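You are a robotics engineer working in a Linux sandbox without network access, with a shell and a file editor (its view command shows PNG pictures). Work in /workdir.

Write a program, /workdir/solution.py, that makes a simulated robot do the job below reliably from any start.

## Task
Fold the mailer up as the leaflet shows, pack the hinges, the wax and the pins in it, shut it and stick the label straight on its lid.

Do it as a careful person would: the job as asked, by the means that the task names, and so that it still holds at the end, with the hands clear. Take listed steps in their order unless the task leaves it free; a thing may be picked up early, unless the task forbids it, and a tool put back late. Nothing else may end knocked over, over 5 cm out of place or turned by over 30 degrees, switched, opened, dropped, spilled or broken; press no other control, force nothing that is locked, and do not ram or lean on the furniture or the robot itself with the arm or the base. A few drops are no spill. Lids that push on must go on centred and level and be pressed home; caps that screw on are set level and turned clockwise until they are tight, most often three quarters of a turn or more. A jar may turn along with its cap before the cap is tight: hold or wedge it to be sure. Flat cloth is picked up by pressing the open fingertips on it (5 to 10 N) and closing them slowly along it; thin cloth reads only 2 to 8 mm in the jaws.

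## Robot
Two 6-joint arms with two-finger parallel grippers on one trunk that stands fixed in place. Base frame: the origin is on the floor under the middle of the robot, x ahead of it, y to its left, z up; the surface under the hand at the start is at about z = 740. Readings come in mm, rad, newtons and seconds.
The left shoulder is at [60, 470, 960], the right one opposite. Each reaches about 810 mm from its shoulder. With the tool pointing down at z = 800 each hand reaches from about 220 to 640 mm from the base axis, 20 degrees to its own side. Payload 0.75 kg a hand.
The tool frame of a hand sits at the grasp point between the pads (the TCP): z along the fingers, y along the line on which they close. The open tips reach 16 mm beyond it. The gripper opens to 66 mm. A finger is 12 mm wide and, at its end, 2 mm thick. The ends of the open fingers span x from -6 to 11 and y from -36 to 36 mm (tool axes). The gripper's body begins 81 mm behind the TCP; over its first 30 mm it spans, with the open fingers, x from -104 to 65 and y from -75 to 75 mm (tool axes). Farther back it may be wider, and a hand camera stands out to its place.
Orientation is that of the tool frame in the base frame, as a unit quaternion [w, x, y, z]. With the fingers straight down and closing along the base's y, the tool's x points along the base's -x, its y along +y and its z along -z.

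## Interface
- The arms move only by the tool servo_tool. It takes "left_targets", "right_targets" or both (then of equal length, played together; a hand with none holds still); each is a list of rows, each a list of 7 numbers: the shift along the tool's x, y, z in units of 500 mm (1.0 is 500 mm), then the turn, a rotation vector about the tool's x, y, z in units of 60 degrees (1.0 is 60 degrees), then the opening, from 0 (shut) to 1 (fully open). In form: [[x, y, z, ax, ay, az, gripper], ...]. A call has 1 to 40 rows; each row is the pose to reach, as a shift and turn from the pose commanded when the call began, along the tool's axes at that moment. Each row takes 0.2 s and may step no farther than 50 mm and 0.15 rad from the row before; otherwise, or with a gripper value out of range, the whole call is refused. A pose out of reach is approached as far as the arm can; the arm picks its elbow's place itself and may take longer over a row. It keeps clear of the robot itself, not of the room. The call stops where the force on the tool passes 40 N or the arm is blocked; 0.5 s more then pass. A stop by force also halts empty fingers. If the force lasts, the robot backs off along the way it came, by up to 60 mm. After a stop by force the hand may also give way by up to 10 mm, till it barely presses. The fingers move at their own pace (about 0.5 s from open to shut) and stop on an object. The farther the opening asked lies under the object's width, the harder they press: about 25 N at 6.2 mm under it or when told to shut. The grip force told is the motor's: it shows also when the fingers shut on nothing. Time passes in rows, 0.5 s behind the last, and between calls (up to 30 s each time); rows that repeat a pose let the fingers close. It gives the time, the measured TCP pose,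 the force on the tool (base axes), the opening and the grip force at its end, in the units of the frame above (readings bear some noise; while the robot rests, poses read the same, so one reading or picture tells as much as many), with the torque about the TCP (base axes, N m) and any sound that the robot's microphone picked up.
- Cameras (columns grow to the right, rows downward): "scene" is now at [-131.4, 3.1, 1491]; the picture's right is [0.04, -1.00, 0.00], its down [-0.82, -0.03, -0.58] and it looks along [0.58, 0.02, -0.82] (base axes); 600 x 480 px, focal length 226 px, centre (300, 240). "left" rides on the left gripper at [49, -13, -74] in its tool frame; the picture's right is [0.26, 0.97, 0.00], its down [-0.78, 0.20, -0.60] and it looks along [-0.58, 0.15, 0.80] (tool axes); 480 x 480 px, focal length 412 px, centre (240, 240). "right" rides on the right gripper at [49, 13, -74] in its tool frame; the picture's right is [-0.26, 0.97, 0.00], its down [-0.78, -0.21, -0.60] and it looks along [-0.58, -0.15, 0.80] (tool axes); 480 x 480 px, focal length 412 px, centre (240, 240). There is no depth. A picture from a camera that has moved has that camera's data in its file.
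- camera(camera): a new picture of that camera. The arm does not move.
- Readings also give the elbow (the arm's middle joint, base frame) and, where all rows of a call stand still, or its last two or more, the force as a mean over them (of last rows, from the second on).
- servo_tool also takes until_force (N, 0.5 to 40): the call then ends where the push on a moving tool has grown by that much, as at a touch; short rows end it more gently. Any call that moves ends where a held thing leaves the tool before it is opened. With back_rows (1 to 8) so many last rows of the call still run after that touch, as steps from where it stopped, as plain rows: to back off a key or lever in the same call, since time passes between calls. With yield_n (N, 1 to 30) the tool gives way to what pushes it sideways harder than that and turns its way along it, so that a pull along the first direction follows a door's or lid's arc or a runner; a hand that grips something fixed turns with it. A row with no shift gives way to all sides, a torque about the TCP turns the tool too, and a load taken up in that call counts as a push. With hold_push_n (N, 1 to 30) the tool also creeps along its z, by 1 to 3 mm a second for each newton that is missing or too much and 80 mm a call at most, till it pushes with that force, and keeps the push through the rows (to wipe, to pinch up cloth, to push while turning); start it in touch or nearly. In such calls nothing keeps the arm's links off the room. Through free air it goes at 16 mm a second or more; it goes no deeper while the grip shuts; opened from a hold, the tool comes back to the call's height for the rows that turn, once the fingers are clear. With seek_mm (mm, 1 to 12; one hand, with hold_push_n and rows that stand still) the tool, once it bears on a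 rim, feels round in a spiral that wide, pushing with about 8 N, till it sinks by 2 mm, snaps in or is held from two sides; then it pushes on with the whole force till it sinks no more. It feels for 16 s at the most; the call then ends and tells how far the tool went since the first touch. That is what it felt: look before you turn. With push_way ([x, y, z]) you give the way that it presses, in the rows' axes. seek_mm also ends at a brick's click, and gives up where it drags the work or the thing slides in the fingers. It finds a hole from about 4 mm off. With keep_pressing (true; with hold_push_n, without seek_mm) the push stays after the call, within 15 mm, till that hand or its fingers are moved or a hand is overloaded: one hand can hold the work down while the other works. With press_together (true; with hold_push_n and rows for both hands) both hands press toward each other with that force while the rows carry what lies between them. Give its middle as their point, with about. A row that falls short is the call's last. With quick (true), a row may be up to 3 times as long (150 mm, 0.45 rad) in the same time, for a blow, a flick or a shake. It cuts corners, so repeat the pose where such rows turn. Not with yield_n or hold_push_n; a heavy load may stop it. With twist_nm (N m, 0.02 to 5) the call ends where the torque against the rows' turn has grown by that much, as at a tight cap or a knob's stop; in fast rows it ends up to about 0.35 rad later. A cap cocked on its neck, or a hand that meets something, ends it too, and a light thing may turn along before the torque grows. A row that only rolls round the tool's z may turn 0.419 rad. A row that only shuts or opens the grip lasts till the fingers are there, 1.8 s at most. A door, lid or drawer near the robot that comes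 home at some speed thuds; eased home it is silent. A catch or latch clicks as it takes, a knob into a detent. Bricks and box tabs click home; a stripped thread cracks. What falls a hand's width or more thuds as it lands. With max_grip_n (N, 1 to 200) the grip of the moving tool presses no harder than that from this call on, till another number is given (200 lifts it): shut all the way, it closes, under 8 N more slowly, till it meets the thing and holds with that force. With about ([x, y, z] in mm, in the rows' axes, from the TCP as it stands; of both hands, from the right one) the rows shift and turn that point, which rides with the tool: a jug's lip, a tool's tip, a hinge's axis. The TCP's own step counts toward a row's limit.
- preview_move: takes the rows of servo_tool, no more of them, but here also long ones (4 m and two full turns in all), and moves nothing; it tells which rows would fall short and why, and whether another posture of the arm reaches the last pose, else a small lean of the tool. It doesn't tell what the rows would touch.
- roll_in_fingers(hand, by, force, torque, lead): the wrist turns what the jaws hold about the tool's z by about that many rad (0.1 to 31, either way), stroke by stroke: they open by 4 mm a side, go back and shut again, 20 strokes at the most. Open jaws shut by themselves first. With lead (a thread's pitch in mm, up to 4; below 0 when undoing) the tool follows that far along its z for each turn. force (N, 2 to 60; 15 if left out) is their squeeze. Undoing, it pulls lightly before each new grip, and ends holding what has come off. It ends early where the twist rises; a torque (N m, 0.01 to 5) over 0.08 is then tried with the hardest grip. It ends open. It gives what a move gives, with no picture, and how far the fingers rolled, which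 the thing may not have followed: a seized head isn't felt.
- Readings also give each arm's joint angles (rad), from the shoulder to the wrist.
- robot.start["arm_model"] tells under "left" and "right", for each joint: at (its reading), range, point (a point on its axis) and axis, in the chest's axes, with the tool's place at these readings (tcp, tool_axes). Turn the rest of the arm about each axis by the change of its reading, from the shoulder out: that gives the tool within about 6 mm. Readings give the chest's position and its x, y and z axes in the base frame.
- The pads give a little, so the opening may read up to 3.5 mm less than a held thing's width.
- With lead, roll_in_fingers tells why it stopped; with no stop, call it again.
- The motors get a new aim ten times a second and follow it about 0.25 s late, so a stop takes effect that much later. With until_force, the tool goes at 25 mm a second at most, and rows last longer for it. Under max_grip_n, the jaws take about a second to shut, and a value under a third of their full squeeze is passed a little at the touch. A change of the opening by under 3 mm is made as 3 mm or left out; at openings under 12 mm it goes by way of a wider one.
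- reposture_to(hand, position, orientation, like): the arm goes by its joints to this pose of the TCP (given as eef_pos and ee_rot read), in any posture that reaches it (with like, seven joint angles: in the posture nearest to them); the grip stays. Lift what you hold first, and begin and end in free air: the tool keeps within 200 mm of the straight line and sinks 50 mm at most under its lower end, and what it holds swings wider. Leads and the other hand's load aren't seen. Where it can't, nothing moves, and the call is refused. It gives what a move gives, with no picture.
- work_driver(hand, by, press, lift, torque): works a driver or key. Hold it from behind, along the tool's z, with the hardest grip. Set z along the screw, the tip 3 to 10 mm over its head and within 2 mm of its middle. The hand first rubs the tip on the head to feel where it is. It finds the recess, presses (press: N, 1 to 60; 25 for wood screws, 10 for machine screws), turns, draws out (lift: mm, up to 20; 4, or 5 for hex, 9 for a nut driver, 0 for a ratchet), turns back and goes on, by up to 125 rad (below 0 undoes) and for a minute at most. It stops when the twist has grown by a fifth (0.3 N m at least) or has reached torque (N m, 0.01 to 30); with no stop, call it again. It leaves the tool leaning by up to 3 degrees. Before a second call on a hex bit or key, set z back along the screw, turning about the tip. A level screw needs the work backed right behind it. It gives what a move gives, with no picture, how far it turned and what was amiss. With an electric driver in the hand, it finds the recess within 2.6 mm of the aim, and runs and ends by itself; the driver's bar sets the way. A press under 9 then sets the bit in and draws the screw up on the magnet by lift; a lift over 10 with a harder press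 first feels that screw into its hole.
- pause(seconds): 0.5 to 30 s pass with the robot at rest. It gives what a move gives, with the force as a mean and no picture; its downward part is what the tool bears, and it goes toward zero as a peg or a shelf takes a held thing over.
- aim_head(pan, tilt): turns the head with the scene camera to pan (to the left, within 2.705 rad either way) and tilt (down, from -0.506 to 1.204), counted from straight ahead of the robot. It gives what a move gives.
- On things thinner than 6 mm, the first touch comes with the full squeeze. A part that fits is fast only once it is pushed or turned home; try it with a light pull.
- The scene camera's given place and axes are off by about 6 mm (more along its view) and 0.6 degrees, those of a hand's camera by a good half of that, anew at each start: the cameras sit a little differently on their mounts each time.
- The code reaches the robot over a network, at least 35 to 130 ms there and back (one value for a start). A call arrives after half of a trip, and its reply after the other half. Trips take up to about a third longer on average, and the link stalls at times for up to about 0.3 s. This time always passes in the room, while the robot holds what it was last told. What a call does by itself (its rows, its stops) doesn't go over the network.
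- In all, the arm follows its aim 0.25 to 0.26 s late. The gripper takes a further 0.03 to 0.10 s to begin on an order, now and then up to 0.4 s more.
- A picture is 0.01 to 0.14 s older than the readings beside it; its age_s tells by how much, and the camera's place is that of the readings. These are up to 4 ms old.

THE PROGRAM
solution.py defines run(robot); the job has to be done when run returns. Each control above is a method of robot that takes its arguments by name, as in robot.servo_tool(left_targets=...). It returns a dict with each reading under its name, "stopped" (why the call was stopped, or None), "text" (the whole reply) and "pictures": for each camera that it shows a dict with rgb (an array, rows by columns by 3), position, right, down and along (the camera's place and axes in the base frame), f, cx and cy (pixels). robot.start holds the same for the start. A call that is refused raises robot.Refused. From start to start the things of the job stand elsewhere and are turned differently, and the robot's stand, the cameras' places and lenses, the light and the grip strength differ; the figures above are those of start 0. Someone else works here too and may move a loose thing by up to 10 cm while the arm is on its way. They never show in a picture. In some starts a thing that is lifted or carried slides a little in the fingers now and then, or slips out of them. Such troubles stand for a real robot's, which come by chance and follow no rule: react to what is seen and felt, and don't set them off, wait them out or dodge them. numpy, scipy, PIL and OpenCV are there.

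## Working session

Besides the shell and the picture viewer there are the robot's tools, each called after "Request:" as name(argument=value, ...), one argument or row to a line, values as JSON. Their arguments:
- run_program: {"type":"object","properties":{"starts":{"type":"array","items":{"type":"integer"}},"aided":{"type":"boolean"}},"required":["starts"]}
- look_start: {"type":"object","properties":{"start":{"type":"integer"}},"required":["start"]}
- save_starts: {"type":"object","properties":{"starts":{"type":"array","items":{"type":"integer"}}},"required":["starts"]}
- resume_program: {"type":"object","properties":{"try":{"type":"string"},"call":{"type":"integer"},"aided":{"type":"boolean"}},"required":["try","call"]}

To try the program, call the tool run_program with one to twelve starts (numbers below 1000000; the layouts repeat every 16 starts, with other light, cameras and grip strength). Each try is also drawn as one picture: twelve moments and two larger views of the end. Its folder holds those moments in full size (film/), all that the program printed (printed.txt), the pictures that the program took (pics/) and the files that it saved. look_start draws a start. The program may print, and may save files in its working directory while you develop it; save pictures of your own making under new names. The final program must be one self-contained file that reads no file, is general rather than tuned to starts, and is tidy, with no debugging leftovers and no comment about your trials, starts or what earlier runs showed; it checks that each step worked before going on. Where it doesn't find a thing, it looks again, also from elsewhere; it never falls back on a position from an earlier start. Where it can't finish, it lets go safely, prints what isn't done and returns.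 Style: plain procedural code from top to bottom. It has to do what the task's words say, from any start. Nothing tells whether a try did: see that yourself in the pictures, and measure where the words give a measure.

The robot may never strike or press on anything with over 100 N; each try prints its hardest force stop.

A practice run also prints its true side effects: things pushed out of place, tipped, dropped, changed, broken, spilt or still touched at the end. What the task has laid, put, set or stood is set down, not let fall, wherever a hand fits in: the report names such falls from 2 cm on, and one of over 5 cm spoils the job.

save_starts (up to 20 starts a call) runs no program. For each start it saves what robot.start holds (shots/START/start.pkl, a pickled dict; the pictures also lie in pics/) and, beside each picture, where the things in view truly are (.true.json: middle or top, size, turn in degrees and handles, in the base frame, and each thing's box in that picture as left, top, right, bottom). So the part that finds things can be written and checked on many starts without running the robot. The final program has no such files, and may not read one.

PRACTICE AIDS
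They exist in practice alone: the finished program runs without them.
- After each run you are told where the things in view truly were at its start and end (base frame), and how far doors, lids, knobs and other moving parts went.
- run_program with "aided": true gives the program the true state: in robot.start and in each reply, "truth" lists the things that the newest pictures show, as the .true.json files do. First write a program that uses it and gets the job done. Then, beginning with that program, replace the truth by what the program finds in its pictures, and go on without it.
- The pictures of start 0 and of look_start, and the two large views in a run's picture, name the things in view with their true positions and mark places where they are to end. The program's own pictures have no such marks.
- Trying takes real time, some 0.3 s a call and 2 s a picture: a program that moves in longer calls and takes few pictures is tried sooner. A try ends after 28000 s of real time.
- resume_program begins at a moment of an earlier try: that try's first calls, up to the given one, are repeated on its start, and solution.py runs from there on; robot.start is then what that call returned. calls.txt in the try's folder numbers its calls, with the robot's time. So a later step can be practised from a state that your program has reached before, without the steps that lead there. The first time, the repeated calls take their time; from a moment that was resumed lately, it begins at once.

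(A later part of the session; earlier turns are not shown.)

```bash
cd /workdir/dev; cat p3_model.py p5_plan.py p7_look.py
```

```text
# Panels of the blank: parent, a point of the crease (u, v), the way away from the crease, and the panel's length.
PANELS = {'front': ('floor', (0, -54), (0, -1), 55), 'back': ('floor', (0, 54), (0, 1), 55),
          'lid': ('back', (0, 109), (0, 1), 104.5), 'tuck': ('lid', (0, 213.5), (0, 1), 48.5)}
for end, sign in (('-', -1), ('+', 1)):
    PANELS.update({'front ear' + end: ('front', (95 * sign, -75), (sign, 0), 48), 'back ear' + end: ('back', (95 * sign, 75), (sign, 0), 48),
                   'outer' + end: ('floor', (98 * sign, 0), (sign, 0), 55), 'top' + end: ('outer' + end, (153 * sign, 0), (sign, 0), 7),
                   'inner' + end: ('top' + end, (160 * sign, 0), (sign, 0), 52), 'wing' + end: ('lid', (87 * sign, 173), (sign, 0), 46)})


def placed(panel, box=None):
    """Turn and shift that take a panel's points from the flat layout (u, v, w over the card's middle) to the room."""
    box = S['box'] if box is None else box
    if panel == 'floor':
        return rot_z(box['yaw']), np.array([box['x'], box['y'], TABLE + 1.5])
    parent, point, way, _ = PANELS[panel]
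    R, p = placed(parent, box)
    fold, point = expm(np.radians(box[panel]) * np.array([way[1], -way[0], 0])), np.array([*point, 0.0])
    return R @ fold, p + R @ (point - fold @ point)


def spot(panel, u, v, w=0.0, box=None):
    R, p = placed(panel, box)
    return p + R @ [u, v, w]


def crease(panel, along=0.0, box=None):
    """A point of the crease, the way out over the unfolded panel, the parent's normal and the axis of folding."""
    parent, point, way, _ = PANELS[panel]
    R, p = placed(parent, box)
    out, axis = R @ [*way, 0.0], R @ [way[1], -way[0], 0.0]
    return p + R @ [*point, 0.0] + along * axis, out, R[:, 2], axis


def both_halves(half):
    return half + [(-u, v) for u, v in half[::-1] if u]


SHAPES = {'floor': both_halves([(98, -54), (98, 54)]), 'front': both_halves([(0, -97), (8, -100), (12, -109), (95, -109), (95, -54)]),
          'back': both_halves([(95, 54), (95, 109)]), 'lid': both_halves([(87, 109), (87, 213.5)]),
          'tuck': both_halves([(83, 213.5), (83, 240), (80, 251), (72, 259), (61, 262)])}
for end, sign in (('-', -1), ('+', 1)):
    EAR = [(95, 56), (143, 58), (143, 90), (120, 104), (95, 106)]
    for name, shape in (('back ear', EAR), ('front ear', [(u, -v) for u, v in EAR]), ('outer', [(98, -54), (153, -54), (153, 54), (98, 54)]),
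                        ('top', [(153, -51), (160, -51), (160, 51), (153, 51)]),
                        ('inner', [(160, -51), (212, -48), (212, -39), (214, -38), (214, -18), (212, -17), (212, 17), (214, 18), (214, 38), (212, 39), (212, 48), (160, 51)]),
                        ('wing', [(87, 110), (100, 114), (112, 124), (124, 140), (133, 156), (133, 191), (87, 206)])):
        SHAPES[name + end] = [(u * sign, v) for u, v in shape]


def rim_points(shape, step=4.0):
    """Points along the longer edges of a shape, and the edges' directions there."""
    points, ways = [], []
    for a, b in zip(np.array(shape, float), np.roll(shape, -1, 0)):
        length = np.linalg.norm(b - a)
        for t in np.linspace(2.5, length - 2.5, int(length / step)) if length > 8 else []:
            points.append([*(a + (b - a) * t / length), 0])
            ways.append([*((b - a) / length), 0])
    return np.array(points), np.array(ways)


RIMS = {panel: rim_points(shape) for panel, shape in SHAPES.items()}
RIM_OWNER = np.concatenate([[panel] * len(RIMS[panel][0]) for panel in RIMS])


def rims(box):
    """All rim points of the mailer in the room, with their edges' directions and their panels' normals."""
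    poses = {panel: placed(panel, box) for panel in RIMS}
    return (np.vstack([RIMS[k][0] @ R.T + p for k, (R, p) in poses.items()]), np.vstack([RIMS[k][1] @ R.T for k, (R, p) in poses.items()]),
            np.vstack([np.tile(R[:, 2], (len(RIMS[k][0]), 1)) for k, (R, p) in poses.items()]))


def card_points():
    """The mailer's rim points, as it should be now and as it was last seen."""
    return np.vstack([rims(box)[0] for box in (S['box'], dict(S['box'], **S['seen']))])


def at_origin(box):
    return dict(box, x=0.0, y=0.0, yaw=0.0)


def lean(azimuth, elevation, roll, tilt=0.0):
    """The tool with its body toward an azimuth, at an elevation; roll 0 has the camera on top; tilt tips it toward the mailer's front."""
    back, e = rot_z(np.radians(azimuth))[:, 0], np.radians(elevation)
    return turn([1, 0, 0], tilt) @ frame(-np.cos(e) * back - np.sin(e) * UP, np.cos(e) * UP - np.sin(e) * back) @ rot_z(np.radians(roll))


def room(points, box=None):
    """Way points given in the mailer's frame (from the middle of its floor's card), as way points of the room."""
    M, origin = placed('floor', box)
    return [(origin + M @ p, M @ R, grip, M @ push, tool_point) for p, R, grip, push, tool_point in points]


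HULL = np.vstack([BODY, TIP, -200 * UP])
HULL = 8 * np.unique(np.round(np.linspace(HULL[:, None], HULL, 14).reshape(-1, 3) / 8), axis=0)


def hands_apart(a, b):
    """The least distance between two hands at way points."""
    return cKDTree(a[0] + HULL @ a[1].T).query(b[0] + HULL @ b[1].T)[0].min()


def height_at(points, heights):
    column, row = np.moveaxis(np.round(cells(points)).astype(int), -1, 0)
    return heights[np.clip(row, 0, heights.shape[0] - 1), np.clip(column, 0, heights.shape[1] - 1)]


def strain(h, p, R, load=0.0, heights=True):
    """For runs of poses (along the last axis): how near they come to the arm's limits. Under 1 they are in easy reach and clear of things."""
    q = ik(h, p, R) - S['cal'][h][:6]
    wrist = p - 200 * R[..., 2] - shoulder(h)
    over = [(np.hypot(wrist[..., 0], wrist[..., 1]) - 500) / (80 + 0.25 * np.minimum(wrist[..., 2] + 15, 0)), (np.linalg.norm(wrist, axis=-1) - 530) / 60,
            (q[..., 1] - 1) / 0.21, (q[..., 2] - 2.3) / 0.5, (np.abs(q[..., 3]) - 1.5) / 1.2, (q[..., 4] - 1.6) / 0.45, (0.8 - q[..., 4]) / 0.55, (np.abs(q[..., 5]) - 2.2) / 0.65]
    heading = wrist * [1, 1, 0] / np.hypot(wrist[..., :1], wrist[..., 1:2])
    over += [load * np.abs(np.cross(heading, R[..., 2])[..., 2]) / 8, load * (heading * R[..., 2]).sum(-1) / 8]
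    worst = np.array(np.maximum(np.max(over, (0, -1)), 9 * (np.abs(np.diff(q, axis=-2)) > 2.5).any((-1, -2))))
    near = worst < 1.3
    body = p[near][..., None, :] + np.vstack([BODY, TIP]) @ R[near].swapaxes(-1, -2)
    things = height_at(body, S['bulk'])
    things = things * (heights | (things > 40))
    hits = ((things > 0) & (body[..., 2] < TABLE + 1.1 * things + 6)) | ((body[..., 0] < 200) & (body[..., 2] < 858))
    hits[..., 0] |= ((wrist[near] + shoulder(h))[..., ::2] < [215, 886]).all(-1)
    tips = [body[..., -1, :] + side * (np.asarray(load) > 0)[..., None] * R[near][..., 1] for side in (-42, 42)]
    off_table = (body[..., -1, 2] < TABLE + 6) & (height_at(np.array(tips), S['table']) == 0).any(0)
    worst[near] = np.maximum(worst[near], 9 * (hits.any(-1) | off_table).any(-1))
    return worst


def strain_at(h, points, places):
    """The strain of way points in the mailer's frame, with the mailer at each of the places (x, y, yaw)."""
    M, origin = rot_z(places[:, 2])[:, None], np.c_[places[:, :2], np.full(len(places), TABLE + 1.5)][:, None]
    p, R = np.array([point[0] for point in points]), np.array([point[1] for point in points])
    return strain(h, origin + (M @ p[..., None])[..., 0], M @ R, np.array([20.0 * (point[3][2] < -15) for point in points]))


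def here():
    return np.array([[S['box'][k] for k in ('x', 'y', 'yaw')]])


def other(h):
    return HANDS[h == 'left']


def best_ways(job, places):
    """A job lists, for the working hand and then for the helping one, the ways it could go. Gives, for each working hand, the strains of all ways."""
    hands, job = (job[-1:], job[:-1]) if job[-1] in HANDS else (HANDS, job)
    wrists = [np.mean([p - 200 * R[:, 2] for way in ways for p, R, *_ in way], 0) for ways in job]
    apart = (rot_z(places[:, 2]) @ (wrists[0] - wrists[-1]))[:, 1]
    return {h: [np.array([strain_at(hand, way, places) for way in ways]) + 9 * (apart * SIDE[h] < -90) for hand, ways in zip((h, other(h)), job)] for h in hands}


def job_strain(job, places):
    """A tuple lists jobs of which any one will do."""
    if len(places) > 2000:
        return np.concatenate([job_strain(job, part) for part in np.array_split(places, 2)])
    if isinstance(job, tuple):
        return np.min([job_strain(variant, places) for variant in job], 0)
    return np.min([np.max([part.min(0) for part in parts], 0) for parts in best_ways(job, places).values()], 0)


def choose(job):
    """The working hand and the easiest way for each hand, with the mailer where it is."""
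    job = min(job, key=lambda variant: job_strain(variant, here())[0]) if isinstance(job, tuple) else job
    table = best_ways(job, here())
    h = min(table, key=lambda hand: max(part.min() for part in table[hand]))
    return [h] + [ways[part.argmin()] for ways, part in zip(job, table[h])]


GRID = np.stack(np.meshgrid(np.arange(245, 530, 15.0), np.arange(-105, 316, 15.0), np.radians(np.arange(-180, 180, 7.5)), indexing='ij'), -1)


def gap(a, b):
    """How far two places of the mailer are apart, in steps of the grid."""
    return np.hypot(np.linalg.norm((a - b)[..., :2], axis=-1) / 15, wrap((a - b)[..., 2]) / np.radians(7.5))


def crowding(places):
    """For the mailer at each place: 0 where it is free, 1 where it would nudge a small box, more where it may not go."""
    points = np.vstack([rims(at_origin(S['box']))[0][::5], [(u, v, TABLE) for u in (-104, 104) for v in (-60, 60)]])
    points = points @ rot_z(places[:, 2]).swapaxes(1, 2) + np.c_[places[:, :2], np.zeros(len(places))][:, None]
    things = height_at(points, S['heights'])
    things = np.where(points[..., 2] < TABLE + things + 8, things, 0).max(1)
    on_table = height_at(points[:, -4:], S['table']).all(1)
    return np.where((things > 40) | (points[..., 0] < np.where(points[..., 2] > TABLE + 60, 210, 140)).any(1) | ~on_table, 100, things > 0)


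def slide_costs():
    """What it takes to slide the mailer to each place of the grid, whether that place is a tight one, and a function that gives the way there."""
    start, shape, steps = here()[0], GRID.shape[:3], np.array([step for step in np.ndindex(3, 3, 3) if step != (1, 1, 1)])
    toll, away = 1 + 12 * np.array([crowding(row.reshape(-1, 3)) for row in GRID]).reshape(shape), gap(GRID, start)

    def neighbours(values, outside):
        padded = np.pad(np.pad(values, ((1, 1), (1, 1), (0, 0)), constant_values=outside), ((0, 0), (0, 0), (1, 1)), 'wrap')
        return np.array([padded[i:, j:, k:][:shape[0], :shape[1], :shape[2]] for i, j, k in steps])

    usable, grips, first = (toll < 100) | (away < 5), 0, 0
    for kind, _, strains in slide_holds(np.vstack([start, GRID[usable]])):
        firmness, grip = np.clip((0.95 - strains) / 0.3, 0, 1) + 0.015 * (strains < 1.06), np.zeros(shape, np.float32)
        grip[usable] = firmness[1:]
        grips = grips + np.minimum(grip, neighbours(grip, 0)) * ((kind != 'fingers') | (steps[:, 2] == 1))[:, None, None, None]
        first = first + np.minimum(grip, firmness[0]) * ((kind != 'fingers') | (np.abs(wrap(GRID[..., 2] - start[2])) < 0.07))
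    prices = (np.minimum(toll, np.where(away < 5, 60, np.inf)) + 0.6 / (grips + 0.0005)) * np.linalg.norm(steps - 1, axis=1)[:, None, None, None]
    cost = direct = np.where(away < 1.8, (np.minimum(toll, 60) + 0.6 / (first + 0.0005)) * away, np.inf)
    for _ in range(70):
        options = neighbours(cost, np.inf) + prices
        cost = np.minimum(cost, options.min(0))

    def way_to(index):
        nodes = [np.unravel_index(index, shape)]
        while cost[nodes[0]] < direct[nodes[0]]:
            nodes.insert(0, tuple((nodes[0] + steps[options[:, nodes[0][0], nodes[0][1], nodes[0][2]].argmin()] - 1) % shape))
        return np.array([start] + [GRID[node] for node in nodes])

    return np.where(toll < 100, cost, np.inf).ravel(), ((toll > 1) | (grips.max(0) < 0.5)).ravel(), way_to


def route(jobs, later, also):
    """A way over the table to a place where one of the jobs and all in also can be done with ease; more jobs and the later ones are a gain."""
    cost, tight, way_to = slide_costs()
    places, nodes = GRID.reshape(-1, 3), np.flatnonzero(cost < 2500)
    strains = np.array([job_strain(job, places[nodes]) for job in jobs])
    nodes, strains = nodes[strains.min(0) < 1.08], strains[:, strains.min(0) < 1.08]
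    if not len(nodes):
        return here()
    worst = np.max([strains.min(0)] + [np.minimum(job_strain(job, places[nodes]), 2) for job in also], 0)
    easy = np.zeros(GRID.shape[:3])
    easy.flat[nodes] = worst < 0.93
    leeway = uniform_filter(easy, 3, mode=('nearest', 'nearest', 'wrap')).flat[nodes]
    score, going = cost[nodes] * 0.5 + 10 * tight[nodes] + 30 * worst ** 2 + 100 * (worst > 0.88) - 30 * leeway - 14 * (strains < 0.75).sum(0), 1
    for job in later:
        going = np.minimum(going, np.clip((0.95 - job_strain(job, places[nodes])) / 0.25, 0, 1))
        score -= 12 * going
    return way_to(nodes[score.argmin()])
def viewpoints(h, targets, distances, lowest):
    """Reachable poses of a hand, clear of everything, from which its camera looks at one of the targets; with their joint angles."""
    draw, (offset, axes) = S['dice'].uniform, S['mount'][h]
    R = np.array([lean(draw(-180, 180), draw(48, 90), draw(-180, 180)) for _ in range(2500)])
    along = R @ axes[:, 2]
    p = np.array(targets)[S['dice'].integers(len(targets), size=len(R))] - along * draw(*distances, (len(R), 1)) - R @ offset
    body = p[:, None] + np.vstack([BODY, TIP]) @ R.swapaxes(1, 2)
    clear = cKDTree(card_points()).query(body)[0].min(1) > 70
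    good = clear & (along[:, 2] < -np.sin(np.radians(lowest))) & (strain(h, p[:, None], R[:, None]) < 0.75) & (body[..., 2].min(1) > TABLE + 95) & (p[:, 1] * SIDE[h] > -170)
    return p[good], R[good], ik(h, p[good], R[good])


def look_from(h, p, R):
    travel(h, at(p, R, np.zeros(3), 1))
    return look(h)


def look_down(h, target, distance):
    """A picture of a point from as nearly straight above as the hand can get."""
    offset, axes = S['mount'][h]
    ways = [(frame(lean(azimuth, elevation, 0)[:, 2], rot_z(np.radians(spin))[:, 0]) @ axes.T, (90 - elevation) / 40)
            for spin in range(0, 360, 20) for azimuth, elevation in [(0, 90)] + [(a, e) for e in (78, 66, 54) for a in range(0, 360, 45)]]
    R = np.array([R for R, _ in ways])
    p = target - distance * R @ axes[:, 2] - R @ offset
    near = cKDTree(rims(S['box'])[0]).query(p[:, None] + np.vstack([BODY, TIP + [0, 35, 0], TIP - [0, 35, 0]]) @ R.swapaxes(1, 2))[0].min(1) < 40
    strains = strain(h, p[:, None], R[:, None]) + 9 * near
    k = np.argmin(np.where(strains < 0.95, np.maximum(strains, 0.5) + [price for _, price in ways] + 0.05 * np.abs(ik(h, p, R) - S['aim'][h]).max(1), 99 + strains))
    return look_from(h, p[k], R[k]) if strains[k] < 0.95 else look(h)


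def find_in_scene(turns, within):
    """With both hands out of the way, finds the mailer roughly in the scene camera's picture and maps what stands round it."""
    for h in HANDS:
        park(h)
    view, box = look('scene'), S['box']
    _, box['x'], box['y'], box['yaw'] = spot_mailer(view, box['yaw'] + np.radians(np.arange(-turns, turns + 1, 4)), within)
    new_place()
    add_fit(fit_view(view, box, (4, 3, 2)), 30, 0.3)
    map_things(view)
    return view


def add_fit(fit, count, share):
    """Corrects the mailer's place by a fitted view, if enough of the outline was found in it."""
    if fit is None or fit['good'] < count or fit['share'] < share:
        return False
    S['places'][-1]['fits'].append(fit)
    adjust(False)
    return True


def blank_views(h):
    return viewpoints(h, [spot('floor', u, v) for u in (-60, 0, 60) for v in (-20, 50, 120)], (230, 300), 48)


def calibrate(h, count=14):
    """Looks at the flat blank from many postures, and learns from that where the hand and its camera really are."""
    for _ in range(3):
        find_in_scene(180, 400)
        cal, (p, R, q) = dict(S['cal']), blank_views(h)
        if len(p) < count:
            break
        weighted, chosen, known = q * [2, 2, 2, 1.2, 1.5, 0.6], [int(np.argmin(R[:, 2] @ S['mount'][h][1][:, 2]))], 0
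        while len(chosen) < count:
            chosen.append(int(np.linalg.norm(weighted[:, None] - weighted[chosen], axis=-1).min(1).argmax()))
        k = chosen[0]
        while chosen:
            k = min(chosen, key=lambda i: np.abs(q[i] - q[k]).max())
            chosen.remove(k)
            view = look_from(h, p[k], R[k])
            box = S['box'] if known > 2 else dict(S['box'], **dict(zip(('x', 'y', 'yaw'), spot_mailer(view, S['box']['yaw'] + np.radians(np.arange(-12, 13, 3)))[1:])))
            fit = fit_view(view, box, (25, 15, 8, 4, 3, 3))
            if fit and fit['good'] > 55 and fit['share'] > 0.55:
                S['places'][-1]['fits'].append(fit)
                known += 1
                if known in (1, 2, 4, 7):
                    adjust(True)
        misfit, place = adjust(True), S['places'][-1]
        before = here()[0]
        find_in_scene(180, 400)
        if known > count / 2 and misfit < 1 and np.linalg.norm((here()[0] - before)[:2]) < 10 and abs(wrap(here()[0, 2] - before[2])) < 0.05:
            S['trained'].append(h)
            return
        place['fits'], S['cal'] = [], cal
    raise Failed('the %s hand cannot get a good look at the mailer' % h)


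def expect(likely, *others):
    """Notes the angles that a step should leave some panels at, and what else may come of it."""
    S['box'].update(likely)
    S['outcomes'] = list(others)


def telling_views(h, p, R, q):
    """Pictures from two or three poses that together show most of the panels, above all of those that were worked on, as they should be and as they were."""
    box, view, (offset, axes) = S['box'], lens(h), S['mount'][h]
    gains = np.array([np.r_[insight(camera, box), insight(camera, dict(box, **S['seen']))] for camera in (dict(view, eye=eye, axes=M) for eye, M in zip(p + R @ offset, R @ axes))])
    changed = np.array([box[panel] != S['seen'][panel] for panel in PANELS])
    wanted = np.r_[[panel not in locked(box) for panel in PANELS] + 4 * changed, 2 * changed]
    known, views, price = 0 * wanted, [], np.zeros(len(p))
    while len(views) < 3:
        worth = (3 / (known + 3) - 3 / (known + gains + 3)) @ wanted - price - 0.25 * np.abs(q - S['aim'][h]).max(1)
        if len(views) == 2 and worth.max() < 0.5:
            break
        k = worth.argmax()
        views.append(look_from(h, p[k], R[k]))
        known, price = known + gains[k], price + np.maximum(1 - np.linalg.norm(p + R @ offset - views[-1]['eye'], axis=1) / 200, 0)
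    return views


def locate():
    """Finds the mailer's place and the angles of its panels by a hand's camera. If it has strayed far, it looks at it anew there; if it fails, it searches more widely."""
    turns = 40
    for _ in range(6):
        box, points, before = S['box'], rims(S['box'])[0], here()[0]
        middles = [(points[RIM_OWNER == panel].mean(0) + points.mean(0)) / 2 for panel in PANELS if box[panel] != S['seen'][panel]]
        choices = {hand: viewpoints(hand, [spot('floor', 0, 15), points.mean(0)] + middles, (290, 400), 50) for hand in S['trained'] if not has_label(hand)}
        h = max(choices, key=lambda hand: len(choices[hand][0]))
        park(other(h))
        guesses = [dict(box, **angles) for angles in [{}] + S['outcomes'] + [S['seen']]]
        if not len(choices[h][0]) or not make_out(telling_views(h, *(values[:120] for values in choices[h])), guesses):
            find_in_scene(turns, 250)
            turns = 180
        elif gap(here()[0], before) > 3:
            S['outcomes'].append({panel: box[panel] for panel in PANELS})
        else:
            S['seen'], S['outcomes'] = {panel: S['box'][panel] for panel in PANELS}, []
            return
    raise Failed('the mailer cannot be seen well enough')
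```

```bash
cd /workdir/dev; cat p6_jobs.py
```

```text
AZIMUTH = {'front': -90, 'tuck': 90, '-': 180, '+': 0}
ROLLS = (90, -90)


def pad(R, toward, width=66.0):
    """The tip of the finger that lies toward a direction."""
    return np.array([2.0, np.sign(R[:, 1] @ toward) * width / 2, 16.0])


def polar(radius, degrees, across=0.0):
    z = (radius + 1j * across) * np.exp(1j * np.radians(degrees))
    return np.array([z.real, z.imag])


def by_crease(panel, along):
    """A function that gives the point so far out and up from a crease that lies flat, in the mailer's frame."""
    _, point, way, _ = PANELS[panel]
    start = np.array([point[0] + along * abs(way[1]), point[1] + along * abs(way[0]), 0.0])
    return lambda out, up: start + out * np.array([*way, 0.0]) + up * UP


def pinch_ways(panel):
    """One fingertip on the card inside the crease, the other beyond the flap's edge; then the hand tips over."""
    azimuth, ways = AZIMUTH.get(panel, AZIMUTH.get(panel[-1])), []
    for along in {'front': (-70, -30, 30, 70), 'tuck': (-45, 0, 45)}.get(panel, (-5,)):
        foot = by_crease(panel, along)(PANELS[panel][3] - 61.5 - (panel == 'front'), 1.5)
        for roll in ROLLS:
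            poses = [lean(azimuth, elevation, roll) for elevation in (87, 107, 125)]
            if poses[0][1, 0] > -0.5:
                ways.append([at(foot, R, pad(poses[0], -rot_z(np.radians(azimuth))[:, 0]), push=-20 * UP) for R in poses])
    return ways


def scoop(point, edge, depth):
    """The fingertip comes down beside a lifted edge and slips under it."""
    return [(point(out, up), point(-force, 0) - point(0, 0)) for out, up, force in ((edge + 14, 10, 0), (edge + 4, 3, 0), (edge - depth, 3, 0.7))]


def by_lower_finger(place, push, R, width):
    return at(place, R, pad(R, -UP, width), width / 66, push)


def behind(point, lengths, angles, force):
    """The place at the back of the last of a chain of panels, and a push square to that panel."""
    place = sum(polar(length, angle) for length, angle in zip(lengths, angles)) + polar(0, angles[-1], -3.5)
    return point(*place), point(*polar(0, angles[-1], force)) - point(0, 0)


def front_ways(s):
    """The push also goes sideways, toward the holding hand, so that the mailer does not turn about it."""
    point, (edge, height) = by_crease('front', 32 * s), polar(55, S['box']['front'])
    path = scoop(point, edge, np.clip(0.8 * height - 2, 7, 14))
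    for r, angle, force in ((43, 32, 2), (43, 50, 3), (43, 70, 4), (43, 95, 4), (43, 120, 5), (44, 135, 5), (45, 146, 6), (45, 153, 6)):
        place, push = behind(point, [r], [angle], force)
        path.append((place, push - [0.45 * s * push[1], 0, 0]))
    return [[by_lower_finger(place, push, lean(swing * s - 90, 47, -90 * s), 0) for place, push in path] for swing in (25, 40, 12)]


def back_ways():
    """One stroke raises wall and lid by the tuck flap; a second one goes in under the lid and folds the wall itself."""
    point, (edge, height) = by_crease('back', 0), sum(map(polar, (55, 104.5, 48.5), np.cumsum([S['box'][k] for k in ('back', 'lid', 'tuck')])))
    first = scoop(point, edge, np.clip(0.8 * height - 2, 7, 22))
    first += [behind(point, (55, 104.5, reach), angles, 1) for reach, *angles in ((35, 5, 9, 34), (32, 13, 22, 51), (29, 29, 43, 76), (28, 49, 65, 98), (28, 69, 88, 122), (28, 88, 108, 142))]
    off_flap, under_lid = ([(point(*place), np.zeros(3)) for place in places] for places in (((40, 188), (160, 175), (220, 110)), ((212, 50), (125, 26), (60, 26))))
    second = under_lid + [behind(point, [r], [a], force) for r, a, force in ((40, 60, 2), (44, 90, 5), (46, 110, 5), (46, 128, 6), (47, 143, 8), (47, 153, 10))]
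    return [[by_lower_finger(*stage, lean(azimuth, elevation, roll), width) for path, elevation, width in ((first + off_flap, 45, 44), (second, 38, 0)) for stage in path]
            for roll in ROLLS for azimuth in (90, 70, 110)]


def hold_ways(spots, width=0.0, height=1.5):
    """Fingertips on the card at (u, v), with the hand at an azimuth and elevation, in one of some rolls."""
    ways = []
    for u, v, azimuth, elevation, rolls in spots:
        for roll in rolls:
            R = lean(azimuth, elevation, roll)
            lowest = np.array([8.0 if R[2, 0] < -0.05 else -4.0 if R[2, 0] > 0.05 else 2.0, -2 * np.sign(np.round(R[2, 1], 1)), 16.0])
            ways.append([at([u, v, height], R, lowest, width / 66)])
    return ways


def middle_job():
    """The blank lies where the right hand gets well over it."""
    return [hold_ways([(0, 50, azimuth, 66, (0,)) for azimuth in range(0, 360, 30)], 0, 40), 'right']


def back_job():
    low, high = (hold_ways([(0, -38, azimuth, elevation, ROLLS) for azimuth in (-90, -75, -105)]) for elevation in (52, 72))
    return [back_ways(), [a + b for a, b in zip(low, high)]]


def front_job():
    return tuple([front_ways(s), hold_ways([(-25 * s, 22, 90 + swing * s, elevation, [-90 * s]) for swing, elevation in ((90, 65), (90, 70), (82, 68))])] for s in (1, -1))


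def ear_ways(ear):
    """The shut fingertips come in from the side behind an ear, and sweep it round over the floor."""
    sign, fore, now = 1 if ear[-1] == '+' else -1, 1 if ear.startswith('back') else -1, S['box'][ear]
    path = [(85, now - 12, 0), (39, now - 28, 0)] + [(37 - angle / 50, angle, 1.7) for angle in np.linspace(now + 5, 152, 7)]
    ways = []
    for roll in (90 * sign, 180, -90 * sign)[:3 if fore > 0 else 2]:
        ways.append([])
        for radius, angle, force in path:
            (out, inward), push = polar(radius, angle, -5), polar(0, angle, force)
            swing = np.interp(angle, (0, 152), (-10, 18))
            ways[-1].append(at([sign * (95 + out), fore * (54 - inward), 20], lean(90 - sign * (90 + fore * swing), 43, roll), grip=0, push=[sign * push[0], -fore * push[1], 0]))
    return ways


def side_holds(end):
    sign = 1 if end == '+' else -1
    return hold_ways([(-sign * 40, v, 90 + sign * (90 + swing), 77, (0, -90 * sign)) for v, swing in ((-10, 0), (-5, 25))])


def ear_job(ear):
    return [ear_ways(ear), side_holds(ear[-1])]


def square_ways():
    """The open fingertips on the top edges of the two ears of one end."""
    return [[at([95 * sign, 0, 50], lean(azimuth, elevation, roll), grip=1)] for sign in (-1, 1) for azimuth, elevation in ((0, 90), (0, 76), (180, 76)) for roll in (0, 180)]


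def unrolled():
    return [end for end in '-+' if S['box']['outer' + end] < 78 or S['box']['top' + end] + S['box']['inner' + end] < 155]


def roll_ways(end):
    """The shut fingertips nudge both ears in, lift the side, set its outer wall upright and roll the rest over, till the finger's sloping face lies across the ridge."""
    point, (outer, top, inner) = by_crease('outer' + end, 24), (S['box'][panel + end] for panel in ('outer', 'top', 'inner'))

    def on_inner(*stages):
        """Angles of outer wall, top and inner wall; the fingertip's reach up the inner wall and its push; the hand's elevation."""
        return [(*behind(point, (55, 7, reach), np.cumsum(angles), force), elevation, 0) for *angles, reach, force, elevation in stages]

    ahead = [(point(out, 26) - [0, back, 0], point(-force, 0) - point(0, 0), 48, 0) for back in (44, 4) for out, force in ((26, 0), (-5, 0.7), (26, 0))]
    ahead += [(*place, 48, 0) for place in [(point(124, 60), np.zeros(3))] + scoop(point, 62 + polar(52, top + inner)[0], 8)]
    ridge = (point(-20, 58), point(-4, -13) - point(0, 0), 30, 0)
    path = on_inner((5, top + 5, inner + 10, 42, 1, 48), (14, top + 12, inner + 19, 38, 1, 48), (32, top + 12, inner + 20, 29, 1, 46))
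    path += [(*behind(point, [r], [angle], force), elevation, 0) for r, angle, force, elevation in ((66, 20, 0, 44), (54, 28, 1, 42), (49, 45, 1.5, 39), (46, 68, 2, 35), (46, 88, 2, 33))]
    path += on_inner((90, 6, 22, 9, 2.5, 33), (90, 22, 30, 13, 3, 33), (90, 36, 40, 15, 4, 32), (90, 44, 50, 15, 5, 30)) + [ridge]
    if outer > 14:
        path = path[3 + np.searchsorted((24, 36, 56, 78), outer):]
        if top + inner > 55:
            # A side that was rolled and has sprung back is set upright by the lower finger, till the upper one can take the ridge.
            path = [(*behind(point, [42], [angle], 3), 32, 42) for angle in np.linspace(min(max(outer, 18), 80), 90, 6)]
            path += [(point(3, 26), point(-4, -1) - point(0, 0), 30, 42), (point(2, 15), ridge[1], 30, 42)]
        ahead = [(path[0][0] + point(50, 0) - point(0, 0), np.zeros(3), *path[0][2:])] * 8
    return [[by_lower_finger(place, push, lean(AZIMUTH[end], elevation, roll), width) for place, push, elevation, width in ahead + path + [ridge]] for roll in ROLLS]


def squeeze_ways(end):
    """The helping hand first holds the floor. Then its lower finger pushes the inner wall down, and the upper one hooks over the ridge.
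    Once the other side holds the back wall, the hand's motor may be on the lid's side."""
    sign, point, ways = 1 if end == '+' else -1, by_crease('outer' + end, -24), []
    # The lower fingertip's place, the opening, the push outward and upward, and the hand's elevation.
    stages = [((-75, 78), 0, (0, 0), 54), ((-85, 72), 66, (0, 0), 54), ((-48, 70), 66, (0, 0), 54), ((-46, 40), 66, (0, -0.5), 54), ((-37, 27), 66, (1.5, -1.5), 54),
              ((-28, 22), 42, (1, -3), 54), ((-26, 21), 37, (1, -3), 76), ((-8.5, 19), 18, (0, -5), 76), ((-8.5, 21), 24, (0, -4), 54)]
    for roll, v in [(-90 * sign, -14), (90 * sign, -26)][:1 + (len(unrolled()) == 1)]:
        path = [by_lower_finger(point(*place), point(*push) - point(0, 0), lean(90 + sign * 90, elevation, roll), width) for place, width, push, elevation in stages]
        ways.append(hold_ways([(-sign * 32, v, 90 + sign * 90, 74, [roll])])[0] + path)
    return ways


def roll_job(end):
    return [roll_ways(end), squeeze_ways(end)]


def on_card(panel, u, v, w=0.0, **angles):
    """A point of a panel in the mailer's frame, and the panel's axes, with some panels at other angles than now."""
    M, p = placed(panel, dict(at_origin(S['box']), **angles))
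    return p + M @ [u, v, w] - UP * (TABLE + 1.5), M


def wing_ways(end):
    """The jaws take a wing by its upper corner and turn it about its crease. Then they go round wing and lid and squeeze the fold shut."""
    sign, wing, box, ways = 1 if end == '+' else -1, 'wing' + end, S['box'], []
    # The front fingertip out from the crease, up the blank and off the lid; the opening.
    squeeze = [(40, 234, 33, 56), (36, 178, 33, 56), (16, 178, 32, 48), (0, 178, 31, 37), (-12, 178, 28, 32), (-20, 178, 23, 25), (-25, 178, 16, 16)]
    for first_pitch in (0, 25):
        for finger in (1, -1):
            ways.append([])
            for t in np.linspace(0, 1, 7):
                p, M = on_card(wing, sign * 120, 178, lid=box['lid'] + t * (-38 - box['lid']), **{wing: box[wing] + t * (120 - box[wing])})
                pitch = np.radians(first_pitch + t * (24 - first_pitch))
                z = -M @ [sign * np.sin(pitch), np.cos(pitch), 0]
                ways[-1].append(at(p, frame(z, np.cross(finger * M[:, 2], z)), grip=0))
            for out, v, w, width in squeeze:
                p, M = on_card('lid', sign * (87 + out), v, w, lid=(box['lid'] - 38) / 2)
                R = frame(-M[:, 1], np.cross(finger * M[:, 2], -M[:, 1]))
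                ways[-1].append(at(p, R, pad(R, M[:, 2], width), width / 66))
    return ways


def wing_job(end):
    return [wing_ways(end), hold_ways([(0, 10, -90, 60, [0]), (0, 8, -75, 64, [0]), (0, 8, -105, 64, [0])], 66)]


def tuck_job():
    """The jaws take the tuck flap by its edge and turn it about its crease; then they carry the lid forward."""
    box, ways = S['box'], []
    stages = np.vstack([np.linspace((box['lid'], box['tuck']), (-38, 108), 7), np.linspace((-25, 95), (22, 52), 5)])
    for u, pitch in ((0, 0), (-25, -30), (25, 30)):
        for finger in (1, -1):
            ways.append([])
            for lid, tuck in stages:
                p, M = on_card('tuck', u, 242, lid=lid, tuck=tuck)
                z = -M @ [np.sin(np.radians(pitch)), np.cos(np.radians(pitch)), 0]
                ways[-1].append(at(p, frame(z, np.cross(finger * M[:, 2], z)), grip=0, push=-2 * UP))
    return [ways]


def cradle_ways():
    """One open finger stands behind the back wall; the hand rocks about it, so that the other finger brings the lid down."""
    heel, ways = np.array([0.0, 56.5, 43.0]), []
    for finger in (1, -1):
        for tilt in (0, -20, 20, -35, 35):
            ways.append([])
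            for lid in (53, 60, 66, 72, 81, 90):
                line = on_card('lid', 0, 109, -2, lid=lid)[0] + np.arange(40, 70, 0.5)[:, None] * on_card('lid', 0, 0, lid=lid)[1][:, 1] - heel
                across = unit(line[np.abs(np.linalg.norm(line, axis=1) - 66).argmin()])
                z = turn(across, tilt) @ np.cross([1, 0, 0], across)
                R = frame(z, np.cross(finger * across, z))
                ways[-1].append(at(heel, R, np.array([2 - 5 * np.sign(np.round(R[2, 0], 1)), -33.0 * finger, 16]), 1))
    return ways


def shut_job(lid=4, tuck=58):
    """The shut fingertips bear the lid down by its tuck flap. Once the other hand has the lid, they push the flap under it and behind the front wall."""
    lid = min(lid, 50)
    # Angles of lid and flap, the fingertips' place on the flap and off it, and the hand's elevation.
    stages = [(lid, tuck, 228, -24, 66 - lid / 3)] + [(a, tuck + (a - lid) / 8, 228, -3, 66 - a / 3) for a in np.linspace(lid, 50, 4)]
    stages += [(53, tuck, 244, -9, 44), (53, max(tuck, 85), 244, -2.5, 38)] + [(a, b, v, -2.5, 36) for a, b, v in ((53, 106, 244), (53, 128, 244), (60, 124, 243), (66, 118, 240), (70, 112, 238))]
    return [[[at(on_card('tuck', 0, v, w, lid=a, tuck=b)[0], lean(azimuth, elevation, roll), grip=0) for a, b, v, w, elevation in stages]
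             for azimuth in (-90, -65, -115, -45, -135) for roll in (0, 90, -90, 180)], cradle_ways()]


def lid_press_ways():
    path = [(on_card('lid', 0, 198, w, lid=lid)[0], -force * UP) for lid, w, force in ((66, -25, 0), (70, -2, 1), (80, -2, 4), (90, -2, 8))]
    return [[at(p, lean(azimuth, elevation, roll), grip=0, push=push) for p, push in path] for azimuth in (-90, -45, -135) for elevation in (75, 55) for roll in (0, 90, -90)]


def flap_grips(panel, u, v, pitches, **angles):
    """The jaws round the free edge of a standing panel."""
    grips = []
    for pitch in pitches:
        for finger in (1, -1):
            p, M = on_card(panel, u, v, **angles)
            z = -M @ [np.sin(np.radians(pitch)), np.sign(v) * np.cos(np.radians(pitch)), 0]
            grips.append(at(p, frame(z, np.cross(finger * M[:, 2], z)), grip=0))
    return grips


def pin_points(h, pin, places):
    """For the mailer at each place: the shut fingertips on a point of its card, with the hand leaning toward its shoulder."""
    tips = np.c_[places[:, :2], np.full(len(places), TABLE + 3)] + rot_z(places[:, 2]) @ [*pin, 0]
    x, y, _ = (tips - shoulder(h)).T
    R, tip = rot_z(np.arctan2(y, x)) @ rot_y(-np.interp(np.hypot(x, y), (450, 650), (0.1, 0.5))) @ DOWN, np.array([8.0, 0, 16])
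    return tips - R @ tip, R, 0, np.zeros(3), tip


def slide_holds(places):
    """The holds by which the mailer can be moved as it now is: their kind, each hand's way points at the places, and the strain there."""
    box, holds = S['box'], []
    if box['front'] < 30:
        spots = [(122, -28)] + [(118, 78), (108, 172)] * (box['back'] < 20) + [(118, -78)] * (box['front'] < 6 and box['back'] < 20)
        pins = [(u * sign, v) for sign in (-1, 1) for u, v in spots]
        points = {(h, pin): pin_points(h, pin, places) for h in HANDS for pin in pins}
        strains = {key: strain(key[0], p[:, None], R[:, None]) for key, (p, R, *_) in points.items()}
        for a in [('left', pin) for pin in pins]:
            for b in [('right', pin) for pin in pins if np.hypot(*np.subtract(pin, a[1])) > 195]:
                crossed = (110 - (points[a][0] - points[b][0])[:, 1]) / 100 + 0.9
                holds.append(('pins', {'left': points[a], 'right': points[b]}, np.max([strains[a], strains[b], crossed], 0)))
    standing, empty = box['back'] >= 20 and box['lid'] <= 80, not any(map(in_mailer, S['items'].values()))
    presses = sum(hold_ways([(0, 0, -90, 85, [0] if standing else (0, 90, 180, -90))], 66, 55 if box['lid'] > 80 else 1.5), []) * (not standing or (empty and box['lid'] < -10))
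    grips = [grip for u in (-32, 32) for grip in flap_grips('front', u, -90, (0, -25, 25), front=86)] * (box['front'] > 60 and box['lid'] < -10)
    grips += flap_grips('tuck', 0, 240, (0, -30, 30)) * (standing and empty and box['back'] + box['lid'] + box['tuck'] > 35)
    for kind, (p, R, *rest) in [('fingers', press) for press in presses] + [('jaws', grip) for grip in grips]:
        M = rot_z(places[:, 2])
        points = (np.c_[places[:, :2], np.full(len(places), TABLE + 1.5)] + M @ p, M @ R, *rest)
        holds += [(kind, {h: points}, strain(h, points[0][:, None], points[1][:, None])) for h in S['trained'] if not has_label(h)]
    return holds
```

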